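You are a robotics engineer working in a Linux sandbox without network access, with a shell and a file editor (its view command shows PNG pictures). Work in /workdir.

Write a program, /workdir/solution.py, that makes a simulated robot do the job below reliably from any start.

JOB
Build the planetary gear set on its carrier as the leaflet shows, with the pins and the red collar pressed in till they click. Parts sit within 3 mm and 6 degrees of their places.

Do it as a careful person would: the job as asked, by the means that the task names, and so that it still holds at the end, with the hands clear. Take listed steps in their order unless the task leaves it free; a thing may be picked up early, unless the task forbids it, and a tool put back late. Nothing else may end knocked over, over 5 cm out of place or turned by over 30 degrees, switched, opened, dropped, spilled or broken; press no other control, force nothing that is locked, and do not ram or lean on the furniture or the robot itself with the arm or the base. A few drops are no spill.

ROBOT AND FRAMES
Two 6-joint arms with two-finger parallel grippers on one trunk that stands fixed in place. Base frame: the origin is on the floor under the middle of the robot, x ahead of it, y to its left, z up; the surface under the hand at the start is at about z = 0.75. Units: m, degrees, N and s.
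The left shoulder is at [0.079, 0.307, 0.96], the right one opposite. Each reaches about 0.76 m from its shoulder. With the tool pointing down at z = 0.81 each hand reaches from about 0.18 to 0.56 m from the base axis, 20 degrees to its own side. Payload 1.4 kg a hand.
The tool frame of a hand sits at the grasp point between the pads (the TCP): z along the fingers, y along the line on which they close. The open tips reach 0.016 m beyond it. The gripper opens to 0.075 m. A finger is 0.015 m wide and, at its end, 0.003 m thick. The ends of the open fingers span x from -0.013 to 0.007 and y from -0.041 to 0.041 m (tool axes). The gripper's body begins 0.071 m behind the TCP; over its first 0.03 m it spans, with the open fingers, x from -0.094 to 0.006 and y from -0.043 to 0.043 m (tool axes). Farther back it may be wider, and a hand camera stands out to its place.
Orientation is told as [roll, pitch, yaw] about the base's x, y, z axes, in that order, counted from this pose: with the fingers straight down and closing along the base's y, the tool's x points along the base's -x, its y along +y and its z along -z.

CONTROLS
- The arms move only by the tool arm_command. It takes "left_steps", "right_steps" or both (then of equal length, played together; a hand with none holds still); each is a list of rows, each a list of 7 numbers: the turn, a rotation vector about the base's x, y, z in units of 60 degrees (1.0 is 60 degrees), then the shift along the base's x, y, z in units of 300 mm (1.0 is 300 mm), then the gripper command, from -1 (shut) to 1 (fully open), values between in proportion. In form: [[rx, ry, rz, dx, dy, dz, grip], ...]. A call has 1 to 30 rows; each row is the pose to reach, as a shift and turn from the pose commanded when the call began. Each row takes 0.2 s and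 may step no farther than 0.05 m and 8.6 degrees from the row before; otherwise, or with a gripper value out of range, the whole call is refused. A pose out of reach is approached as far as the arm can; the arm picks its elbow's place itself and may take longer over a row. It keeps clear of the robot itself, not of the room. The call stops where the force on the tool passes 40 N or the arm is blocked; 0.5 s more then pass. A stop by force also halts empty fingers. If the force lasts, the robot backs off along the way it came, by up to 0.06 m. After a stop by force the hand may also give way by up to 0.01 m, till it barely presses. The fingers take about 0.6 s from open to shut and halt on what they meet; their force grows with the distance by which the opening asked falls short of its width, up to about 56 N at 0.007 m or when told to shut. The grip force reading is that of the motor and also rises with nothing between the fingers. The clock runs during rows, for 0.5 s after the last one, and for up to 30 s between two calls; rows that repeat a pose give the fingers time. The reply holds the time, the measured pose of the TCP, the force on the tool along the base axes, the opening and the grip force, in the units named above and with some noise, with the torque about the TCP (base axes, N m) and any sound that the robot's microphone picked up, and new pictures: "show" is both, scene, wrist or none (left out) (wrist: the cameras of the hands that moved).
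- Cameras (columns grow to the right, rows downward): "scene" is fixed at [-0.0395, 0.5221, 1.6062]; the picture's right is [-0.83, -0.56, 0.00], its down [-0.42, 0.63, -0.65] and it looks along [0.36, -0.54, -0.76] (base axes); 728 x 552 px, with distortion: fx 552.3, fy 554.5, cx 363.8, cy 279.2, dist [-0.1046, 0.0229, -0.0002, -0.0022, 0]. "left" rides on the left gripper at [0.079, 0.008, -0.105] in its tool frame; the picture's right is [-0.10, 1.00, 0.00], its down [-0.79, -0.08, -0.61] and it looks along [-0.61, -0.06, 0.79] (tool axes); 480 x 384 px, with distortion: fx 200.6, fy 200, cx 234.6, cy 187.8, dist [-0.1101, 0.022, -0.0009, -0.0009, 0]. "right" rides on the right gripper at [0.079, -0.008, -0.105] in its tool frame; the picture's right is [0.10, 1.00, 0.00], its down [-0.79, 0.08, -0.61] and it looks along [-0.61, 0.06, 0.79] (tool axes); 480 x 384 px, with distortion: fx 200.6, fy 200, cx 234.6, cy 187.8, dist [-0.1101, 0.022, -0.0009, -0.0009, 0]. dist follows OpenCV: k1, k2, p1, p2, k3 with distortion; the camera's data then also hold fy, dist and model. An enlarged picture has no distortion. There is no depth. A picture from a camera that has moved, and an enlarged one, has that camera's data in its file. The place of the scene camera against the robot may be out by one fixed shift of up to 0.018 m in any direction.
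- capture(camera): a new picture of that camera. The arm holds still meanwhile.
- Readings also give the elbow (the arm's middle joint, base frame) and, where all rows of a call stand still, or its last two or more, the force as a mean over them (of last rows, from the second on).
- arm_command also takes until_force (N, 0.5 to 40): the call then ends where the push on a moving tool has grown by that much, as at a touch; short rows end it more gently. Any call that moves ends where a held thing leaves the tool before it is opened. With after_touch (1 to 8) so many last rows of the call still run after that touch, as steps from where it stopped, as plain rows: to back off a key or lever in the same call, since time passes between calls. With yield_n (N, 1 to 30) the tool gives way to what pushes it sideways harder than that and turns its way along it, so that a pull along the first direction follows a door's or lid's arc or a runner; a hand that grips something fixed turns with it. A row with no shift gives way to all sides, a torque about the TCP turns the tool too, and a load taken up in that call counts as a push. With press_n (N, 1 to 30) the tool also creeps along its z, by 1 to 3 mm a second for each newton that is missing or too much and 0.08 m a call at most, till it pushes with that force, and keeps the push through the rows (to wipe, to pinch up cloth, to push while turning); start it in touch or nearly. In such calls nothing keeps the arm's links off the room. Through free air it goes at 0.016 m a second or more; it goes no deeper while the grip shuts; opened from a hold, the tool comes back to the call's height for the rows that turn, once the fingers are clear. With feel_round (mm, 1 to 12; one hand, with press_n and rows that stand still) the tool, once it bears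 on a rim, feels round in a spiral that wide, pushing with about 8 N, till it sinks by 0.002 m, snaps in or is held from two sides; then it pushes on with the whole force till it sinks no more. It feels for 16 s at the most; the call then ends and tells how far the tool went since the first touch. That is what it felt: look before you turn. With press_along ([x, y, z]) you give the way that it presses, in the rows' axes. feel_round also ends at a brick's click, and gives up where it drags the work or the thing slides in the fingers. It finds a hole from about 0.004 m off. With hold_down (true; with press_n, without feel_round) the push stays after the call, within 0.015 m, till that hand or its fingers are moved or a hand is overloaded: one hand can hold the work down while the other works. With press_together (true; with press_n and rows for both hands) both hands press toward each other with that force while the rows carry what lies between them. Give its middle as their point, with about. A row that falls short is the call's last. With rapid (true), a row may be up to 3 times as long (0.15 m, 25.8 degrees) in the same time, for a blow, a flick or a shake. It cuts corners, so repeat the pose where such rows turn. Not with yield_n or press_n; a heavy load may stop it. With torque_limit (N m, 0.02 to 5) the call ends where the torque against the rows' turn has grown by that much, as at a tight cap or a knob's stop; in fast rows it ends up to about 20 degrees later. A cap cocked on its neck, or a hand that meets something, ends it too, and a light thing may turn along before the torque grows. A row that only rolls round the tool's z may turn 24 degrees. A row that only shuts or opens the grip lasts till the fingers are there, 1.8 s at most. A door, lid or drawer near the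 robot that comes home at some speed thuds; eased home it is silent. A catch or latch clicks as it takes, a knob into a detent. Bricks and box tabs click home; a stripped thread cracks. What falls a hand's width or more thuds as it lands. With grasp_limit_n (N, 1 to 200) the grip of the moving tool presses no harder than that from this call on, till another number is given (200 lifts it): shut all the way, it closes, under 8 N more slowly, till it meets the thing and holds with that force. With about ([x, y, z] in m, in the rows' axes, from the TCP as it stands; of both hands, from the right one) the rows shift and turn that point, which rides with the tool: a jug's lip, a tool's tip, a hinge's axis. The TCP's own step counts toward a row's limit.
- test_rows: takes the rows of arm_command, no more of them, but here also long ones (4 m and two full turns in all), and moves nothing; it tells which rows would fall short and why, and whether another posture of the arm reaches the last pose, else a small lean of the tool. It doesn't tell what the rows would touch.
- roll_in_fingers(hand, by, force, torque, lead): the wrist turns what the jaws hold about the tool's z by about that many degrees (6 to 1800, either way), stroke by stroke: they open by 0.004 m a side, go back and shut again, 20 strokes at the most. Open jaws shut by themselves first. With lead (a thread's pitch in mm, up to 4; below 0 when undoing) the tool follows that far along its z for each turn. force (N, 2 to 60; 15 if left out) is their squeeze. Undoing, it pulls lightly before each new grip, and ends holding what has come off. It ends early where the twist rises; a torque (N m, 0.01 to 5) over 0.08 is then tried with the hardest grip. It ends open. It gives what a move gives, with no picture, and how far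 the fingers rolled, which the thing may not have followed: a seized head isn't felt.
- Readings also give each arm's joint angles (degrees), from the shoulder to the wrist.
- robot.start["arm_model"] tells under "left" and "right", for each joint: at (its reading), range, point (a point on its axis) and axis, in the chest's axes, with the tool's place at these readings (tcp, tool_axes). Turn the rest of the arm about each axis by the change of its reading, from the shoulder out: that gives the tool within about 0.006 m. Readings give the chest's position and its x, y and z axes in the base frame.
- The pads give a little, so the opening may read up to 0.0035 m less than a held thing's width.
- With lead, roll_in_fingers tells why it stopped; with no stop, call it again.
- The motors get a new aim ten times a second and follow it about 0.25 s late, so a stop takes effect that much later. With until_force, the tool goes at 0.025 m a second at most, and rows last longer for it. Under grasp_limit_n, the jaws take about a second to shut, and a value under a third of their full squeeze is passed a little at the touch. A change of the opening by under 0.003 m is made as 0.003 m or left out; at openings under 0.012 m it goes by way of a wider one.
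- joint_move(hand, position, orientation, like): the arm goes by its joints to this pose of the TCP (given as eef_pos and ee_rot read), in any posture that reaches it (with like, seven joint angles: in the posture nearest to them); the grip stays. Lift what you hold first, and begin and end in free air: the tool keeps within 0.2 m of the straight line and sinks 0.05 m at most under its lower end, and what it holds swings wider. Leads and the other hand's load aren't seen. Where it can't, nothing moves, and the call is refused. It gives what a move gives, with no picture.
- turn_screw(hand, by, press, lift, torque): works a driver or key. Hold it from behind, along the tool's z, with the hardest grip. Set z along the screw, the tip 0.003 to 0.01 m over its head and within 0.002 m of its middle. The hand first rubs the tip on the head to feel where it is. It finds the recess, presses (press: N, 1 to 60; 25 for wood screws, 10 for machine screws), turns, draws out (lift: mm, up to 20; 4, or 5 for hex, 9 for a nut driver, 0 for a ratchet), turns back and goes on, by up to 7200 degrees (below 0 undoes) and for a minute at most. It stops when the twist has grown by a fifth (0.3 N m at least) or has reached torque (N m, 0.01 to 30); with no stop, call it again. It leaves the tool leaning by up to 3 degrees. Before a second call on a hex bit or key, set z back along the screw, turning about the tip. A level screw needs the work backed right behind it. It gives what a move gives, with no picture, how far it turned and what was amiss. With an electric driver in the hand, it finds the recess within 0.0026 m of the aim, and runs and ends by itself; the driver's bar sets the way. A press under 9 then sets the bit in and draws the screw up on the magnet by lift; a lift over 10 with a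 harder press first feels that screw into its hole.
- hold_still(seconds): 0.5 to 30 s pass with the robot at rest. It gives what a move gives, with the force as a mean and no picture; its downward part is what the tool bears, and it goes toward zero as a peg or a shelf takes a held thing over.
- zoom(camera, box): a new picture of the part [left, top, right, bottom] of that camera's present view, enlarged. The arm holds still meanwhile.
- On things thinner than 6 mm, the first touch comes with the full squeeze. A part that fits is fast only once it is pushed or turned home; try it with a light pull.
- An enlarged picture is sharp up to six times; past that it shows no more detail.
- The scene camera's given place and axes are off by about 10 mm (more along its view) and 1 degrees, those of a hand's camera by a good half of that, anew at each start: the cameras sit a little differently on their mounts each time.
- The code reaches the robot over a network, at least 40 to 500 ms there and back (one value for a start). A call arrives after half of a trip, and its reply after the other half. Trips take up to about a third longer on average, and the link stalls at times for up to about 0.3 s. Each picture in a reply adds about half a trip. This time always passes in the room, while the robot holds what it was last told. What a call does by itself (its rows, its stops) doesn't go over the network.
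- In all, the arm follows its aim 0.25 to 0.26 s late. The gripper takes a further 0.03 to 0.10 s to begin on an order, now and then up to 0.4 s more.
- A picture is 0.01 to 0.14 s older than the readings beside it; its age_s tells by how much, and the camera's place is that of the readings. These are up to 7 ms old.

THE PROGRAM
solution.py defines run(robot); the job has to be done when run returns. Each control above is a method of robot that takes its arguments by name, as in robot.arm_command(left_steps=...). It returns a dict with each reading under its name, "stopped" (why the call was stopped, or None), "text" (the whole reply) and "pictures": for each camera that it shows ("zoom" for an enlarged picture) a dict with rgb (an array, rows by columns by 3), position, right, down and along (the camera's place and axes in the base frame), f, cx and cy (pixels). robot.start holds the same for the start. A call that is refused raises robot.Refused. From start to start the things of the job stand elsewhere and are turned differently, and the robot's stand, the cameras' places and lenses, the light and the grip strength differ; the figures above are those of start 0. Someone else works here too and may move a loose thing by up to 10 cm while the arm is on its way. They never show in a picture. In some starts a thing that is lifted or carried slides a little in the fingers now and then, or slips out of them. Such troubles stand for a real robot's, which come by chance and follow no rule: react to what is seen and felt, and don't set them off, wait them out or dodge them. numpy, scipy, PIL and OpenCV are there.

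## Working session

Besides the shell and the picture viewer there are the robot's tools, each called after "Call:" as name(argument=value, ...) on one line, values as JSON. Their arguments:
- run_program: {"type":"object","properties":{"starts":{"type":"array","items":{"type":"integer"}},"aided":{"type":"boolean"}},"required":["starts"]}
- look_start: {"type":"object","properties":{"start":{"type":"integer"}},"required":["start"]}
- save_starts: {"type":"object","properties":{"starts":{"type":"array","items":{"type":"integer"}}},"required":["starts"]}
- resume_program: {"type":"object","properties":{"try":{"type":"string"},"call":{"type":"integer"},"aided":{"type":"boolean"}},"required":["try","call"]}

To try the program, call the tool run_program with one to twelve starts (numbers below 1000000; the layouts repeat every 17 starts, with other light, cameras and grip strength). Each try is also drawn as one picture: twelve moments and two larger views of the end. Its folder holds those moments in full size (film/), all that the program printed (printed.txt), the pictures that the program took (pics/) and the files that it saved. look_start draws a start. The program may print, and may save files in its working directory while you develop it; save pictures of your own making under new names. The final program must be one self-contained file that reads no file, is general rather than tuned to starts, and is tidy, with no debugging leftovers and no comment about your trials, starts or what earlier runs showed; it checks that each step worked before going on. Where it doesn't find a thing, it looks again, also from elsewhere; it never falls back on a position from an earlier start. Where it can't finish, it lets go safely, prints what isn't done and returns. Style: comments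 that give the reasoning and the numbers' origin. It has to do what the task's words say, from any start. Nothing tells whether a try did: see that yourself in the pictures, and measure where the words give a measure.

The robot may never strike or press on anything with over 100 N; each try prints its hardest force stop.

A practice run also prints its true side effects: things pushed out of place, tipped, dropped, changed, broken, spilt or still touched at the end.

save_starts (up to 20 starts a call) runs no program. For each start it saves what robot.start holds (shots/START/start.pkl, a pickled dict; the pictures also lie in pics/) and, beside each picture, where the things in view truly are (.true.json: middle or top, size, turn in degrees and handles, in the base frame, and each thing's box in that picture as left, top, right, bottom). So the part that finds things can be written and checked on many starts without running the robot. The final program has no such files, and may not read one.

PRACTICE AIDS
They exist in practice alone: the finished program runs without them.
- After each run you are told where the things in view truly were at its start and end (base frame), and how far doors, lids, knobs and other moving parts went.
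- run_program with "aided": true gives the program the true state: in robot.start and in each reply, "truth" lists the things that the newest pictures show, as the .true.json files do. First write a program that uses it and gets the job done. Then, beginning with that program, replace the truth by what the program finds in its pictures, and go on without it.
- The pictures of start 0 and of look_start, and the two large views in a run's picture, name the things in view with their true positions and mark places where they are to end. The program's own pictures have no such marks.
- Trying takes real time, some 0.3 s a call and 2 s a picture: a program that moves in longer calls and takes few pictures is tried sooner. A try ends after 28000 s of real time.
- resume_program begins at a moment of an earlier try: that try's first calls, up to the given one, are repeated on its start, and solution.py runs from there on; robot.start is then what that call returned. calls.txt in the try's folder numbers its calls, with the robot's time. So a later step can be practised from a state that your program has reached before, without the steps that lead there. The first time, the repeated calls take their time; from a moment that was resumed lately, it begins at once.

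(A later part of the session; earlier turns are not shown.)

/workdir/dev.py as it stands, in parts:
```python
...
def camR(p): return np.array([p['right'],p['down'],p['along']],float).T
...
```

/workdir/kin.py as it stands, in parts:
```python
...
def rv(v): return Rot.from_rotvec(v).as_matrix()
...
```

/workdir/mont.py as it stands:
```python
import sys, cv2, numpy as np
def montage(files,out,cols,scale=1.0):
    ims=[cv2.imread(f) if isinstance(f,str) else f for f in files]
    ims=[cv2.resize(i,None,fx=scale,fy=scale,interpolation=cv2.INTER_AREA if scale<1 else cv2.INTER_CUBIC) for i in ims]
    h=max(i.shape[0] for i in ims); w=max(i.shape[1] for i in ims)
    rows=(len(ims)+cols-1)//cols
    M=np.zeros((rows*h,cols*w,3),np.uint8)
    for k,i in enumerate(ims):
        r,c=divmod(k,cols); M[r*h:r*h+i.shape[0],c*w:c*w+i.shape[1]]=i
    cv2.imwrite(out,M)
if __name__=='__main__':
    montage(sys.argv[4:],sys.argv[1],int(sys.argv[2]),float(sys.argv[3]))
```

Call:
run_program(starts=[4,13,10], aided=true)

```text
start 4: the program ran to its end; ended at 49 s after 38 calls; force stops 0; side effects: none; picture: runs/005_start4/film.png
truly, at the start (base frame, m): needle thrust bearing middle [0.345, 0.012, 0.764], turned -89.0 degrees; centre gear middle [0.348, -0.1, 0.761], turned 60.0 degrees; planet pinion middle [0.667, 0.331, 0.76], turned 5.0 degrees; planet pinion middle [0.497, 0.393, 0.76], turned -19.0 degrees; planet pinion middle [0.515, 0.179, 0.76], turned -156.0 degrees; planet pinion middle [0.506, 0.242, 0.76], turned 31.0 degrees; ring gear middle [0.482, -0.155, 0.76], turned 2.0 degrees; star plate middle [0.355, 0.106, 0.764], turned -45.0 degrees; pinion pin middle [0.546, 0.327, 0.756], turned -6.0 degrees; pinion pin middle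 [0.441, 0.196, 0.756], turned 169.0 degrees; pinion pin middle [0.315, 0.24, 0.756], turned 144.0 degrees; pinion pin middle [0.503, 0.451, 0.756], turned 104.0 degrees; lock collar middle [0.37, -0.207, 0.756], turned -96.0 degrees; planet carrier middle [0.51, 0.07, 0.786], turned -90.0 degrees; bore plug middle [0.36, 0.504, 0.76], turned -90.0 degrees; bore plug middle [0.36, 0.556, 0.76], turned -90.0 degrees
truly, at the end (base frame, m): needle thrust bearing middle [0.345, 0.012, 0.764], turned -89.0 degrees; centre gear middle [0.348, -0.1, 0.761], turned 60.0 degrees; planet pinion middle [0.667, 0.331, 0.76], turned 5.0 degrees; planet pinion middle [0.497, 0.393, 0.76], turned -19.0 degrees; planet pinion middle [0.515, 0.179, 0.76], turned -156.0 degrees; planet pinion middle [0.506, 0.242, 0.76], turned 31.0 degrees; ring gear middle [0.482, -0.155, 0.76], turned 2.0 degrees; star plate middle [0.355, 0.106, 0.764], turned -45.0 degrees; pinion pin middle [0.546, 0.327, 0.756], turned -6.0 degrees; pinion pin middle [0.441, 0.196, 0.756], turned 169.0 degrees; pinion pin middle [0.315, 0.24, 0.756], turned 144.0 degrees; pinion pin middle [0.503, 0.451, 0.756], turned 104.0 degrees; lock collar middle [0.37, -0.207, 0.756], turned -96.0 degrees; bore plug middle [0.36, 0.504, 0.76], turned -90.0 degrees; bore plug middle [0.36, 0.556, 0.76], turned -90.0 degrees; bore plug middle [0.36, 0.608, 0.76], turned -90.0 degrees
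skip 0 0 [0.5084 0.069  0.9173]
skip 60 15 [0.5395 0.0868 0.903 ]
skip 30 20 [0.5546 0.071  0.9196]
skip 0 15 [0.5385 0.0539 0.923 ]
skip -60 15 [0.5098 0.036  0.903 ]
skip -30 10 [0.5212 0.0492 0.9055]
skip 0 0 [0.51   0.0716 0.9172]
skip 0 -15 [0.5038 0.0685 0.8712]
skip 30 -10 [0.5012 0.0499 0.9153]
skip 60 -10 [0.5092 0.062  0.889 ]
skip 60 15 [0.5027 0.105  0.9024]
skip 30 20 [0.5255 0.1138 0.9188]
skip 0 15 [0.5362 0.0927 0.9224]
skip 0 -15 [0.5038 0.0685 0.8712]
skip -30 -10 [0.4881 0.0676 0.9153]
skip -60 -10 [0.5035 0.0747 0.889 ]
skip -60 15 [0.544  0.0588 0.9024]
skip -30 10 [0.5348 0.0756 0.9051]
skip 0 -15 [0.5038 0.0685 0.8712]
skip 0 -15 [0.4633 0.0312 0.9547]
skip 0 -15 [0.5038 0.0685 0.8712]

start 13: the program ran to its end; ended at 56 s after 48 calls; force stops 0; side effects: none; picture: runs/005_start13/film.png
truly, at the start (base frame, m): needle thrust bearing middle [0.304, -0.048, 0.764], turned -86.0 degrees; centre gear middle [0.289, -0.229, 0.761], turned -78.0 degrees; planet pinion middle [0.386, 0.366, 0.76], turned 65.0 degrees; planet pinion middle [0.259, 0.327, 0.76], turned -87.0 degrees; planet pinion middle [0.45, 0.165, 0.76], turned 80.0 degrees; planet pinion middle [0.265, 0.265, 0.76], turned 178.0 degrees; ring gear middle [0.485, -0.223, 0.76], turned -159.0 degrees; star plate middle [0.305, 0.056, 0.764], turned -45.0 degrees; pinion pin middle [0.247, 0.165, 0.756], turned -65.0 degrees; pinion pin middle [0.525, 0.224, 0.756], turned -95.0 degrees; pinion pin middle [0.472, 0.309, 0.756], turned 45.0 degrees; pinion pin middle [0.548, 0.183, 0.756], turned 176.0 degrees; lock collar middle [0.52, -0.089, 0.756], turned 104.0 degrees; planet carrier middle [0.46, 0.02, 0.786], turned -90.0 degrees; bore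 plug middle [0.31, 0.454, 0.76], turned -90.0 degrees; bore plug middle [0.31, 0.506, 0.76], turned -90.0 degrees
truly, at the end (base frame, m): needle thrust bearing middle [0.304, -0.048, 0.764], turned -86.0 degrees; centre gear middle [0.289, -0.229, 0.761], turned -78.0 degrees; planet pinion middle [0.386, 0.366, 0.76], turned 65.0 degrees; planet pinion middle [0.259, 0.327, 0.76], turned -87.0 degrees; planet pinion middle [0.45, 0.165, 0.76], turned 80.0 degrees; planet pinion middle [0.265, 0.265, 0.76], turned 178.0 degrees; ring gear middle [0.485, -0.223, 0.76], turned -159.0 degrees; star plate middle [0.305, 0.056, 0.764], turned -45.0 degrees; pinion pin middle [0.247, 0.165, 0.756], turned -65.0 degrees; pinion pin middle [0.525, 0.224, 0.756], turned -95.0 degrees; pinion pin middle [0.472, 0.309, 0.756], turned 45.0 degrees; pinion pin middle [0.548, 0.183, 0.756], turned 176.0 degrees; lock collar middle [0.52, -0.089, 0.756], turned 104.0 degrees; bore plug middle [0.31, 0.454, 0.76], turned -90.0 degrees; bore plug middle [0.31, 0.506, 0.76], turned -90.0 degrees; retaining bar middle [0.385, 0.535, 0.764], turned -90.0 degrees
skip 0 0 [0.4589 0.0191 0.9174]
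skip 60 15 [0.492 0.033 0.903]
skip 30 20 [0.5049 0.015  0.9195]
skip 0 15 [0.4866 0.     0.9229]
skip -60 15 [ 0.4553 -0.0142  0.903 ]
skip -30 10 [ 0.4686 -0.0025  0.9055]
skip 0 0 [0.4595 0.0215 0.917 ]
skip 30 -10 [ 0.4504 -0.0003  0.9151]
skip 60 -10 [0.4588 0.0116 0.8888]
skip 60 15 [0.4529 0.0546 0.9024]
skip 30 20 [0.4756 0.0632 0.9189]
skip 0 15 [0.4859 0.0423 0.9224]
skip -30 -10 [0.4376 0.0181 0.9151]
skip -60 -10 [0.4534 0.0252 0.8888]
skip -60 15 [0.4936 0.0089 0.9024]
skip -30 10 [0.4844 0.0256 0.905 ]

start 10: the program ran to its end; ended at 61 s after 48 calls; force stops 0; side effects: none; picture: runs/005_start10/film.png
truly, at the start (base frame, m): needle thrust bearing middle [0.305, -0.088, 0.764], turned -90.0 degrees; centre gear middle [0.262, -0.231, 0.761], turned 138.0 degrees; planet pinion middle [0.526, 0.227, 0.76], turned 90.0 degrees; planet pinion middle [0.432, 0.198, 0.76], turned -92.0 degrees; planet pinion middle [0.451, -0.172, 0.76], turned -66.0 degrees; planet pinion middle [0.492, 0.308, 0.76], turned -169.0 degrees; ring gear middle [0.371, -0.284, 0.76], turned -93.0 degrees; star plate middle [0.305, 0.006, 0.764], turned -45.0 degrees; pinion pin middle [0.436, 0.333, 0.756], turned -138.0 degrees; pinion pin middle [0.25, 0.117, 0.756], turned 10.0 degrees; pinion pin middle [0.369, 0.188, 0.756], turned 77.0 degrees; pinion pin middle [0.271, 0.201, 0.756], turned -172.0 degrees; lock collar middle [0.278, -0.151, 0.756], turned 125.0 degrees; bore plug middle [0.31, 0.456, 0.76], turned -90.0 degrees; bore plug middle [0.31, 0.404, 0.76], turned -90.0 degrees; bore plug middle [0.31, 0.508, 0.76], turned -90.0 degrees
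truly, at the end (base frame, m): needle thrust bearing middle [0.305, -0.088, 0.764], turned -90.0 degrees; centre gear middle [0.262, -0.231, 0.761], turned 138.0 degrees; planet pinion middle [0.526, 0.227, 0.76], turned 90.0 degrees; planet pinion middle [0.432, 0.198, 0.76], turned -92.0 degrees; planet pinion middle [0.451, -0.172, 0.76], turned -66.0 degrees; planet pinion middle [0.492, 0.308, 0.76], turned -169.0 degrees; ring gear middle [0.371, -0.284, 0.76], turned -93.0 degrees; star plate middle [0.305, 0.006, 0.764], turned -45.0 degrees; pinion pin middle [0.436, 0.333, 0.756], turned -138.0 degrees; pinion pin middle [0.25, 0.117, 0.756], turned 10.0 degrees; pinion pin middle [0.369, 0.188, 0.756], turned 77.0 degrees; pinion pin middle [0.271, 0.201, 0.756], turned -172.0 degrees; lock collar middle [0.278, -0.151, 0.756], turned 125.0 degrees; bore plug middle [0.31, 0.404, 0.76], turned -90.0 degrees; bore plug middle [0.31, 0.456, 0.76], turned -90.0 degrees; bore plug middle [0.31, 0.508, 0.76], turned -90.0 degrees
skip 0 0 [ 0.4596 -0.0323  0.9173]
skip 30 -10 [ 0.4381 -0.0284  0.9155]
skip 60 -10 [ 0.4539 -0.0354  0.8891]
skip 60 15 [ 0.4945 -0.0196  0.9025]
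skip 30 20 [ 0.5057 -0.0394  0.9189]
skip 0 15 [ 0.4857 -0.0535  0.9225]
skip -30 -10 [ 0.4504 -0.0103  0.9155]
skip -60 -10 [ 0.4584 -0.022   0.8891]
skip -60 15 [ 0.4517 -0.0651  0.9025]
skip -30 10 [ 0.4668 -0.0548  0.9052]
skip 0 0 [ 0.4598 -0.0294  0.917 ]
skip 60 15 [0.4567 0.0048 0.9025]
skip 30 20 [0.4798 0.0111 0.919 ]
skip 0 15 [ 0.4879 -0.0109  0.9225]
skip -60 15 [ 0.4918 -0.0445  0.9025]
skip -30 10 [ 0.4844 -0.0274  0.9051]
```

```bash
cd /workdir; ls runs; cat runs/005*/printed.txt; python3 mont.py v/a.png 6 0.65 $(ls runs/005*/pics/*zoom.png | head -24)
```

```text
002_start1
003_start4
004_start4
005_start10
005_start13
005_start4
skip 0 0 [ 0.4596 -0.0323  0.9173]
skip 30 -10 [ 0.4381 -0.0284  0.9155]
skip 60 -10 [ 0.4539 -0.0354  0.8891]
skip 60 15 [ 0.4945 -0.0196  0.9025]
skip 30 20 [ 0.5057 -0.0394  0.9189]
skip 0 15 [ 0.4857 -0.0535  0.9225]
skip -30 -10 [ 0.4504 -0.0103  0.9155]
skip -60 -10 [ 0.4584 -0.022   0.8891]
skip -60 15 [ 0.4517 -0.0651  0.9025]
skip -30 10 [ 0.4668 -0.0548  0.9052]
skip 0 0 [ 0.4598 -0.0294  0.917 ]
skip 60 15 [0.4567 0.0048 0.9025]
skip 30 20 [0.4798 0.0111 0.919 ]
skip 0 15 [ 0.4879 -0.0109  0.9225]
skip -60 15 [ 0.4918 -0.0445  0.9025]
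skip -30 10 [ 0.4844 -0.0274  0.9051]
skip 0 0 [0.4589 0.0191 0.9174]
skip 60 15 [0.492 0.033 0.903]
skip 30 20 [0.5049 0.015  0.9195]
skip 0 15 [0.4866 0.     0.9229]
skip -60 15 [ 0.4553 -0.0142  0.903 ]
skip -30 10 [ 0.4686 -0.0025  0.9055]
skip 0 0 [0.4595 0.0215 0.917 ]
skip 30 -10 [ 0.4504 -0.0003  0.9151]
skip 60 -10 [0.4588 0.0116 0.8888]
skip 60 15 [0.4529 0.0546 0.9024]
skip 30 20 [0.4756 0.0632 0.9189]
skip 0 15 [0.4859 0.0423 0.9224]
skip -30 -10 [0.4376 0.0181 0.9151]
skip -60 -10 [0.4534 0.0252 0.8888]
skip -60 15 [0.4936 0.0089 0.9024]
skip -30 10 [0.4844 0.0256 0.905 ]
skip 0 0 [0.5084 0.069  0.9173]
skip 60 15 [0.5395 0.0868 0.903 ]
skip 30 20 [0.5546 0.071  0.9196]
skip 0 15 [0.5385 0.0539 0.923 ]
skip -60 15 [0.5098 0.036  0.903 ]
skip -30 10 [0.5212 0.0492 0.9055]
skip 0 0 [0.51   0.0716 0.9172]
skip 0 -15 [0.5038 0.0685 0.8712]
skip 30 -10 [0.5012 0.0499 0.9153]
skip 60 -10 [0.5092 0.062  0.889 ]
skip 60 15 [0.5027 0.105  0.9024]
skip 30 20 [0.5255 0.1138 0.9188]
skip 0 15 [0.5362 0.0927 0.9224]
skip 0 -15 [0.5038 0.0685 0.8712]
skip -30 -10 [0.4881 0.0676 0.9153]
skip -60 -10 [0.5035 0.0747 0.889 ]
skip -60 15 [0.544  0.0588 0.9024]
skip -30 10 [0.5348 0.0756 0.9051]
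skip 0 -15 [0.5038 0.0685 0.8712]
skip 0 -15 [0.4633 0.0312 0.9547]
skip 0 -15 [0.5038 0.0685 0.8712]
```

View /workdir/v/a.png

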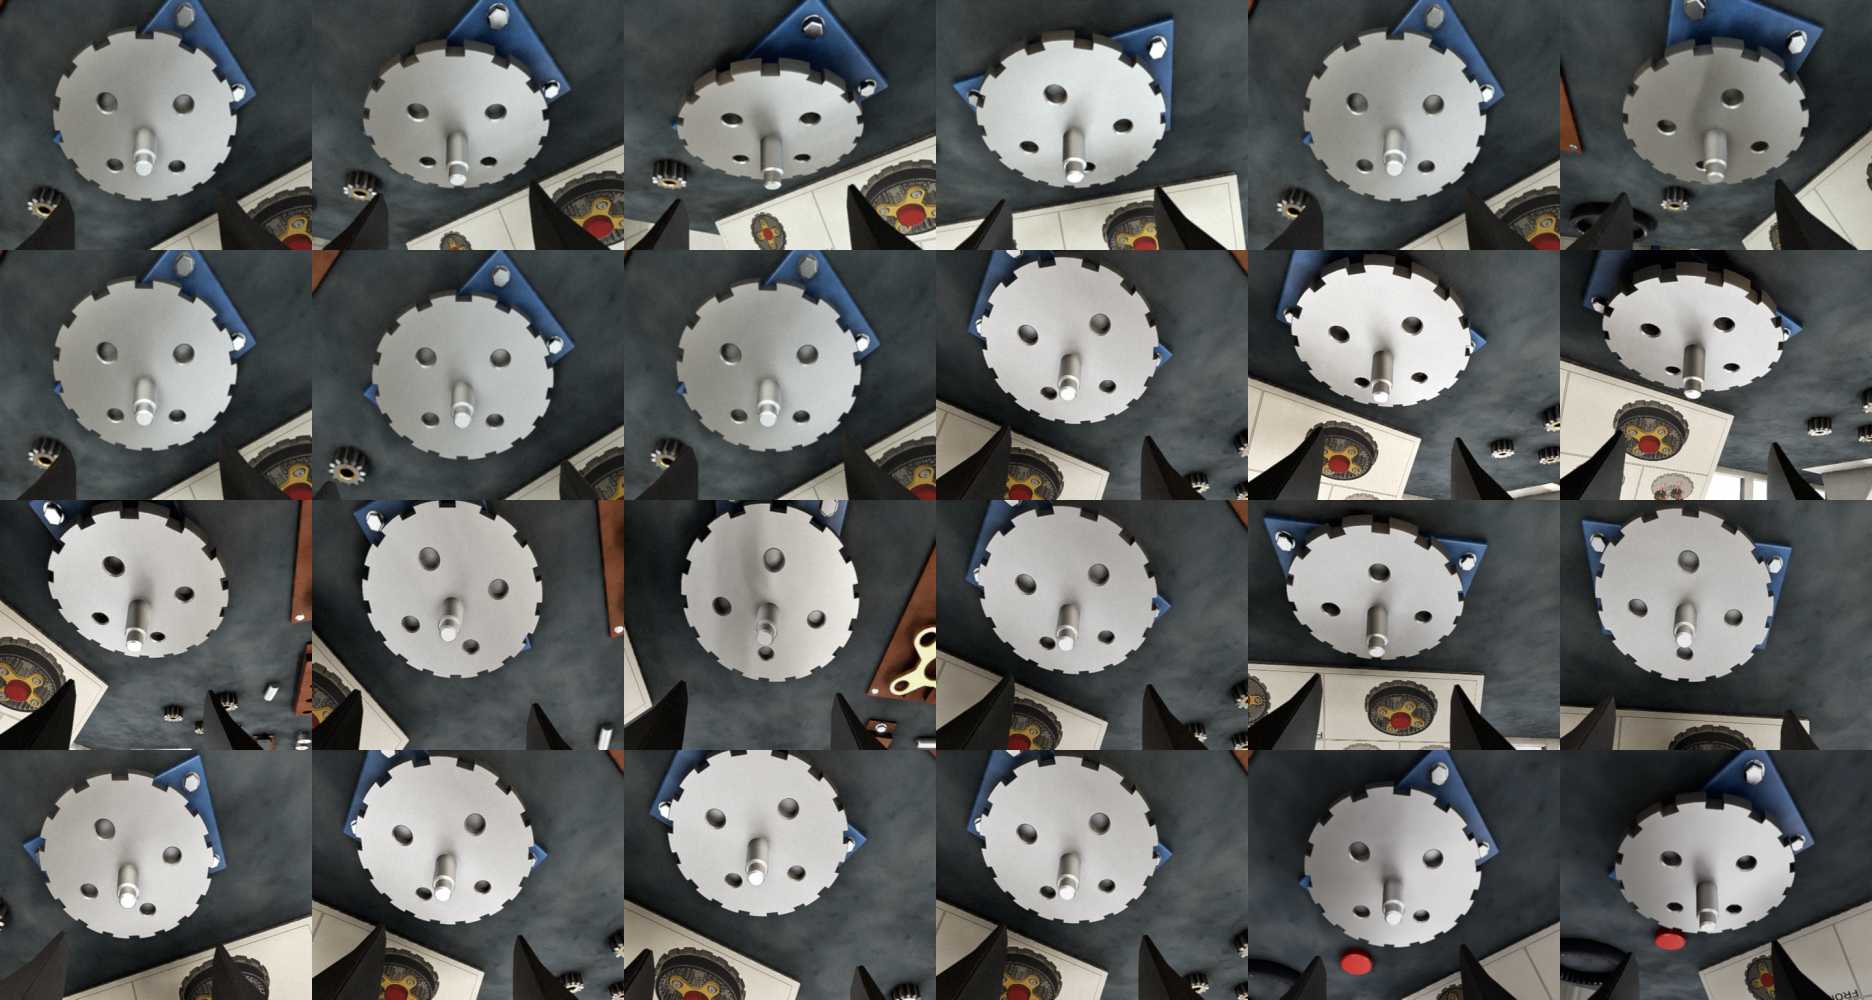

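```bash
cd /workdir
cat > t1.py <<'E'
import pickle,cv2,numpy as np
from dev import *
from mont import montage
D=pickle.load(open('runs/005_start10/log.pkl','rb'))
def rect(p,c,z,half=0.08,n=900):
    g=np.linspace(half,-half,n); X,Y=np.meshgrid(g,g,indexing='ij')
    W=np.stack([X+c[0],Y+c[1],np.full_like(X,z)],-1)-p['position']
    C=W@camR(p)
    return cv2.remap(p['rgb'],(p['f']*C[...,0]/C[...,2]+p['cx']).astype('f'),(p['f']*C[...,1]/C[...,2]+p['cy']).astype('f'),cv2.INTER_CUBIC)[...,::-1]
l=D['log'][13]; print(l['box'],{k:v for k,v in l['pic'].items() if k!='rgb'})
montage([rect(l['pic'],D['c'],0.777),cv2.resize(D['log'][12]['pic']['rgb'][...,::-1],None,fx=2.2,fy=2.2,interpolation=cv2.INTER_CUBIC)],'v/a.png',2)
E
python3 t1.py
```

```text
[np.float64(146.22384773100424), np.float64(45.79959651355392), np.float64(325.75412324190205), np.float64(189.42381692227218)] {'position': array([ 0.4148, -0.1419,  1.0052]), 'right': array([-0.937 ,  0.349 , -0.0162]), 'down': array([0.2223, 0.6315, 0.7428]), 'along': array([ 0.2695,  0.6924, -0.6693]), 'f': 493.2, 'cx': 236.8, 'cy': 380.8, 'age_s': 0.023}
```

View /workdir/v/a.png

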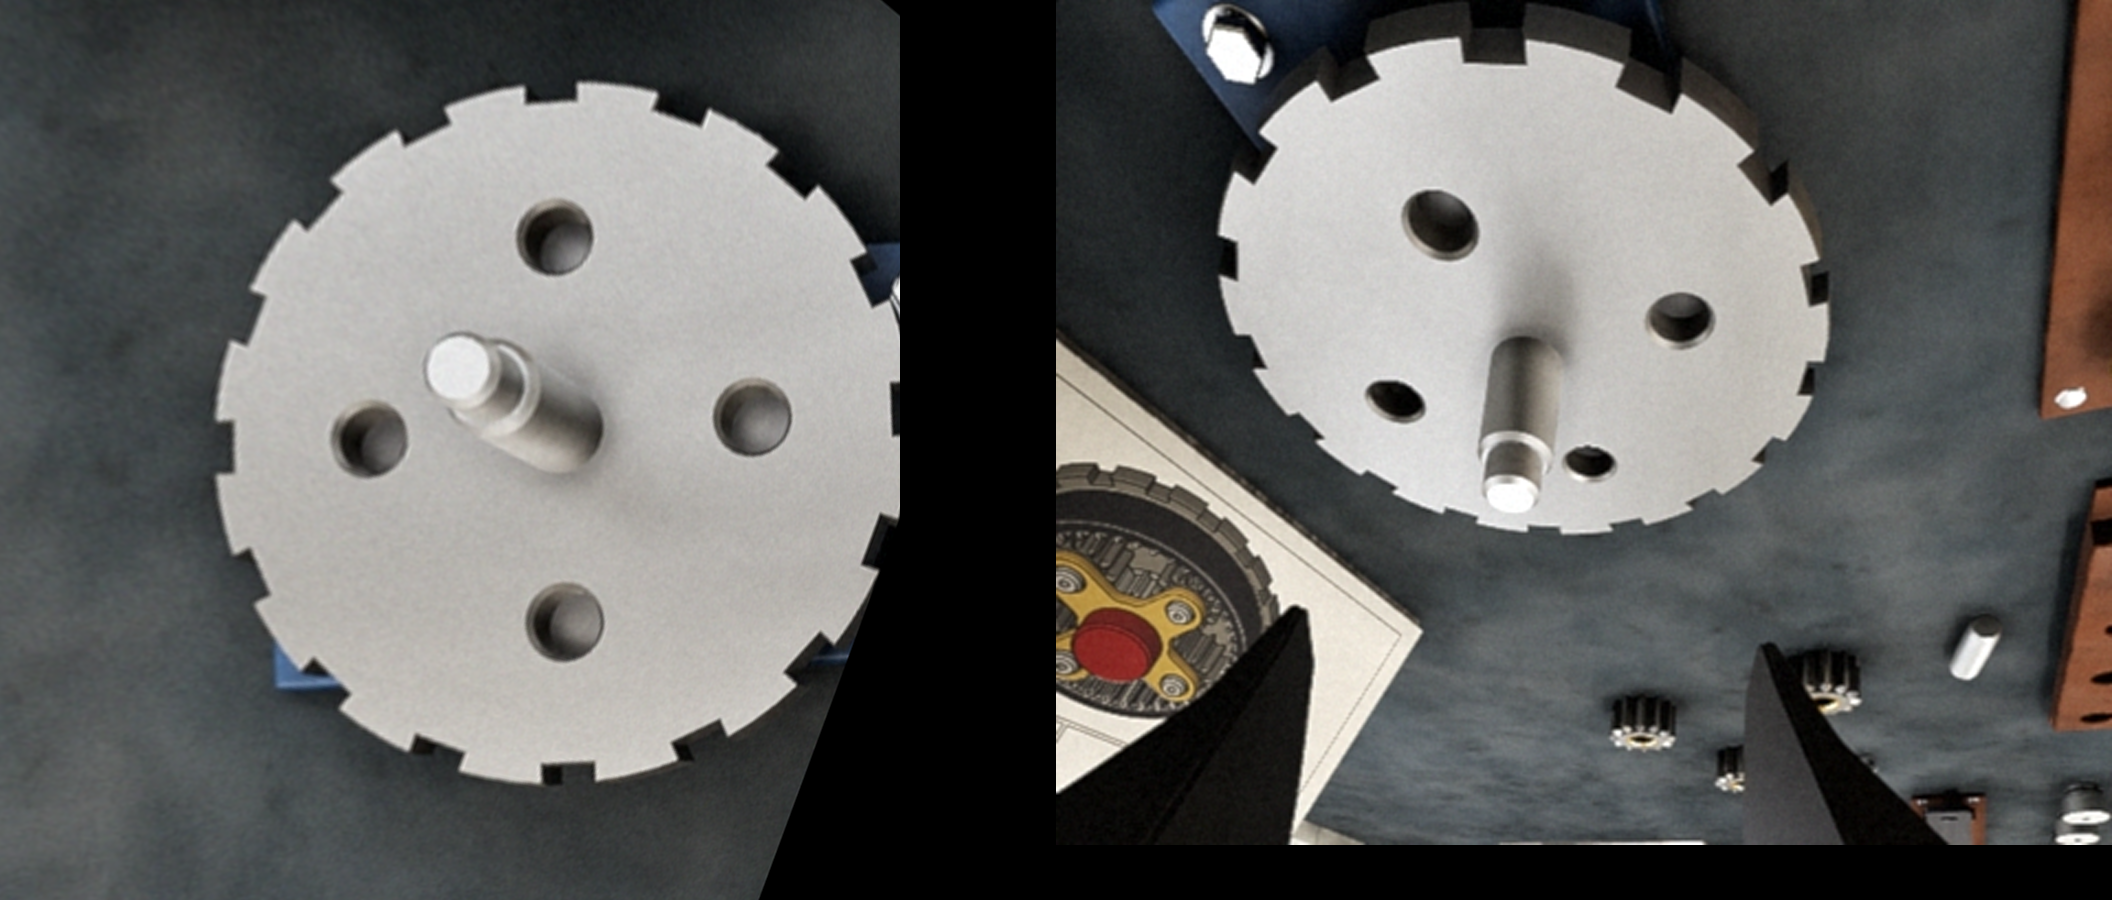

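```bash
cd /workdir; cat > edge.py <<'E'
import numpy as np, cv2
from kin import rv,vr
class View:
    def __init__(s,p):
        s.rgb=p['rgb']; g=s.rgb.astype(np.float32).mean(2); s.g=cv2.GaussianBlur(g,(0,0),0.7)
        s.f=p['f'];s.fy=p.get('fy',p['f']);s.cx=p['cx'];s.cy=p['cy'];s.k=p.get('dist',None)
        R=np.array([p['right'],p['down'],p['along']],float).T; U,_,V=np.linalg.svd(R); s.R=U@V; s.p=np.array(p['position'],float)
        s.h,s.w=g.shape
    def px(s,C):
        x=C[...,0]/C[...,2];y=C[...,1]/C[...,2]
        if s.k is not None:
            k1,k2,p1,p2,k3=s.k; r=x*x+y*y; d=1+r*(k1+r*(k2+r*k3))
            x,y=x*d+2*p1*x*y+p2*(r+2*x*x),y*d+p1*(r+2*y*y)+2*p2*x*y
        return np.stack([s.f*x+s.cx,s.fy*y+s.cy],-1)
def circle(r,z,n,c=(0,0),sign=0,a0=0,a1=2*np.pi):
    a=a0+(np.arange(n)+.5)/n*(a1-a0); u=np.c_[np.cos(a),np.sin(a),0*a]
    return np.c_[r*u+[c[0],c[1],z],np.c_[-u[:,1],u[:,0],0*a],u,np.full(n,sign)]
def line(A,B,n,N,sign=0):
    A=np.array(A,float);B=np.array(B,float);t=(np.arange(n)[:,None]+.5)/n;d=(B-A)/np.linalg.norm(B-A)
    return np.c_[A+t*(B-A),np.tile(np.r_[d,N,sign],(n,1))]
def sides(r,z0,z1,n,eye,c=(0,0),sign=0):
    e=eye[:2]-c;d=np.linalg.norm(e);b=np.arctan2(e[1],e[0]);w=np.arccos(min(1,r/d));o=[]
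    for a in(b-w,b+w):
        u=np.array([np.cos(a),np.sin(a),0]);p=r*u+[c[0],c[1],0];o.append(line(p+[0,0,z0],p+[0,0,z1],n,u,sign))
    return np.vstack(o)
def hidden(P,eye,r,z0,z1,c=(0,0)):
    d=eye-P; o=P[:,:2]-c
    ta=(z0-P[:,2])/d[:,2];tb=(z1-P[:,2])/d[:,2]
    lo=np.clip(np.minimum(ta,tb),0,1);hi=np.clip(np.maximum(ta,tb),0,1)
    t=np.clip(-(o*d[:,:2]).sum(1)/(d[:,:2]**2).sum(1),lo,hi)
    return (hi>lo)&(np.linalg.norm(o+t[:,None]*d[:,:2],axis=1)<r)
def match(v,E,R,t,L,img=None):
    C=E[:,:3]@R.T+t; u=v.px(C); T=v.px(C+1e-4*E[:,3:6]@R.T)-u; T/=np.linalg.norm(T,axis=1)[:,None]+1e-12
    n=np.c_[T[:,1],-T[:,0]]; N=v.px(C+1e-4*E[:,6:9]@R.T)-u; n*=np.where((n*N).sum(1)<0,-1,1)[:,None]
    s=np.arange(-L-1,L+1.01,0.5); g=v.g if img is None else img
    I=0
    for k in(-1,0,1):
        S=(u+k*T)[:,None]+s[None,:,None]*n[:,None]; I=I+cv2.remap(g,S[...,0].astype('f'),S[...,1].astype('f'),cv2.INTER_LINEAR,borderMode=cv2.BORDER_REPLICATE)/3
    G=(I[:,:-2]-I[:,2:]); s=s[1:-1]
    G=np.where(E[:,9:10]==0,abs(G),G*E[:,9:10])
    pk=(G[:,1:-1]>=G[:,:-2])&(G[:,1:-1]>G[:,2:])
    sc=np.where(pk,np.sqrt(np.maximum(G[:,1:-1],0))*np.exp(-0.5*(s[1:-1]/(0.8*L))**2),0); j=sc.argmax(1)+1; i=np.arange(len(j))
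    a,b,c=G[i,j-1],G[i,j],G[i,j+1]; off=s[j]+0.25*(a-c)/np.minimum(a-2*b+c,-1e-6)
    ok=(sc.max(1)>np.sqrt(3))&(u[:,0]>2)&(u[:,1]>2)&(u[:,0]<v.w-3)&(u[:,1]<v.h-3)
    return u+off[:,None]*n,n,np.where(ok,np.minimum(1,b/15),0),off
def fit(v,model,R,t,Ls=(12,8,5,3,2,2)):
    for L in Ls:
        E=model(-R.T@t); q,n,w,off=match(v,E,R,t,L)
        for _ in range(4):
            X=E[:,:3]@R.T; C=X+t; u=v.px(C); r=((q-u)*n).sum(1)
            Jt=np.stack([((v.px(C+1e-5*e)-u)*n).sum(1)/1e-5 for e in np.eye(3)],1)
            J=np.c_[Jt,np.cross(X,Jt)]; W=w/(1+(r/(0.2*L))**2)
            d=np.linalg.solve((J.T*W)@J+1e-3*np.eye(6),(J.T*W)@r); t=t+d[:3];R=rv(d[3:])@R
    return R,t,(E,q,n,w,r)
def draw(v,E,R,t,s=2,col=(0,0,255),im=None):
    if im is None: im=cv2.resize(v.rgb[...,::-1],None,fx=s,fy=s,interpolation=cv2.INTER_CUBIC)
    for u in (v.px(E[:,:3]@R.T+t)+.5)*s-.5: cv2.circle(im,(int(u[0]*16),int(u[1]*16)),16,col,-1,cv2.LINE_AA,4)
    return im
E
cat > t2.py <<'E'
import pickle,cv2,numpy as np,glob
from edge import *
from mont import montage
from scipy.optimize import least_squares
par=np.array([0.0636,0.0604,4.5,0.0069,0.0045,0.040,0.0075,0.006])
def carrier(eye,p=None,vis=None):
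    Ro,Rn,na,rh,rt,ht,rp,rs=par if p is None else p; na=np.radians(na); E=[]
    for k in range(16):
        a=k*np.pi/8
        E+=[circle(Ro,0,5,sign=1,a0=a+na+.01,a1=a+np.pi/8-na-.01),circle(Rn,0,3,sign=1,a0=a-na+.015,a1=a+na-.015)]
        for s in(-1,1):
            u=np.array([np.cos(a+s*na),np.sin(a+s*na),0]);E.append(line(u*(Rn+.0006),u*(Ro-.0006),2,s*np.array([u[1],-u[0],0]),1))
    for k in range(4): E.append(circle(rh,0,20,c=0.035*np.array([np.cos(k*np.pi/2),np.sin(k*np.pi/2)]),sign=-1))
    E=np.vstack(E)
    if vis is None: vis=~hidden(E[:,:3],eye,.009,0.0005,.042)
    carrier.vis=vis
    return np.vstack([E[vis],circle(rt,ht,24,sign=1),sides(rp,.003,.026,10,eye),sides(rs,.033,.038,3,eye)])
def coarse(v,model,R,t,rad):
    gx=cv2.GaussianBlur(cv2.Sobel(v.g,5,1,0),(0,0),2);gy=cv2.GaussianBlur(cv2.Sobel(v.g,5,0,1),(0,0),2)
    m=np.hypot(gx,gy)+40; gx/=m;gy/=m;best=(-1,)
    for sc in(.94,.97,1,1.03,1.06):
      for yaw in(-.09,-.045,0,.045,.09):
        R2=R@rv([0,0,yaw]);E=model(-R2.T@t*sc);E=E[E[:,9]!=0];C=E[:,:3]@R2.T+t*sc;u=v.px(C);T=v.px(C+1e-4*E[:,3:6]@R2.T)-u;T/=np.linalg.norm(T,axis=1)[:,None]
        n=np.c_[T[:,1],-T[:,0]];n*=(np.sign((n*(v.px(C+1e-4*E[:,6:9]@R2.T)-u)).sum(1))*E[:,9])[:,None]
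        d=np.arange(-rad,rad+1,2);X=np.clip(u[:,0].round().astype(int)[:,None,None]+d[None,None],0,v.w-1);Y=np.clip(u[:,1].round().astype(int)[:,None,None]+d[None,:,None],0,v.h-1)
        S=-(gx[Y,X]*n[:,0,None,None]+gy[Y,X]*n[:,1,None,None]).mean(0);j,i=np.unravel_index(S.argmax(),S.shape)
        if S.max()>best[0]:best=(S.max(),R2,t*sc,d[i],d[j])
    _,R,t,dx,dy=best; t2=t+np.array([dx,dy,0])*t[2]/v.f
    w=np.cross(t,t2)/np.linalg.norm(t)/np.linalg.norm(t2)
    return rv(w*.7)@R,t2
if __name__=='__main__':
  all=[];ims=[]
  for f in sorted(glob.glob('runs/005*/log.pkl')):
    D=pickle.load(open(f,'rb'))
    for l in D['log']:
        v=View(l['pic']);c=np.r_[D['c'][:2],0.777];R=v.R.T;t=R@(c-v.p)
        R,t=coarse(v,carrier,R,t,70);R,t,info=fit(v,carrier,R,t,(6,4,3,2,2));all.append([v,R,t,info,l,f])
  for it in range(3):
    H=0;b=0
    for a in all:
        v,R,t=a[:3];R,t,(E,q,n,w,r)=fit(v,carrier,R,t,(4,3,2));a[1:4]=R,t,(E,q,n,w,r);vis=carrier.vis;eye=-R.T@t
        E=carrier(eye,par,vis);u=v.px(E[:,:3]@R.T+t);X=E[:,:3]@R.T;C=X+t
        Jt=np.stack([((v.px(C+1e-5*e)-u)*n).sum(1)/1e-5 for e in np.eye(3)],1);J=np.c_[Jt,np.cross(X,Jt)]
        Jp=np.stack([((v.px(carrier(eye,par+1e-6*e,vis)[:,:3]@R.T+t)-u)*n).sum(1)/1e-6 for e in np.eye(len(par))],1)
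        W=w/(1+(r/.7)**2);K=np.linalg.solve((J.T*W)@J,(J.T*W)@Jp);Jp=Jp-J@K;H=H+(Jp.T*W)@Jp;b=b+(Jp.T*W)@r
    par+=np.linalg.solve(H,b);print(par.round(5),np.mean([np.median(abs(a[3][4])) for a in all]))
  print([round(float(np.mean((abs(a[3][4])<.7)&(a[3][3]>0))),2) for a in all])
  montage([draw(a[0],a[3][0],a[1],a[2]) for a in all[2::11]][:6],'v/a.png',3,0.7)
  pickle.dump([(a[1],a[2],a[4],a[5]) for a in all],open('fits.pkl','wb'))
E
time python3 t2.py
```

```text
[0.06361 0.06006 4.46703 0.00701 0.00448 0.03989 0.00778 0.0059 ] 0.26798433748261813
[6.36000e-02 6.00200e-02 4.47138e+00 7.03000e-03 4.45000e-03 3.98000e-02
 7.90000e-03 5.86000e-03] 0.1349350543502995
[6.35900e-02 6.00100e-02 4.47228e+00 7.03000e-03 4.43000e-03 3.97500e-02
 7.93000e-03 5.84000e-03] 0.12676048666976664
[0.8, 0.81, 0.8, 0.86, 0.81, 0.76, 0.79, 0.83, 0.8, 0.88, 0.85, 0.86, 0.87, 0.88, 0.88, 0.89, 0.87, 0.89, 0.85, 0.89, 0.87, 0.88, 0.83, 0.85, 0.84, 0.91, 0.88, 0.9, 0.83, 0.78, 0.83, 0.84, 0.83, 0.87, 0.83, 0.92, 0.91, 0.9, 0.89, 0.92, 0.89, 0.91, 0.91, 0.91, 0.87, 0.88, 0.87, 0.88, 0.92, 0.86, 0.88, 0.83, 0.82, 0.84, 0.88, 0.88, 0.88, 0.83, 0.75, 0.76, 0.87]
real	0m28.811s
user	0m25.948s
sys	0m3.026s
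```

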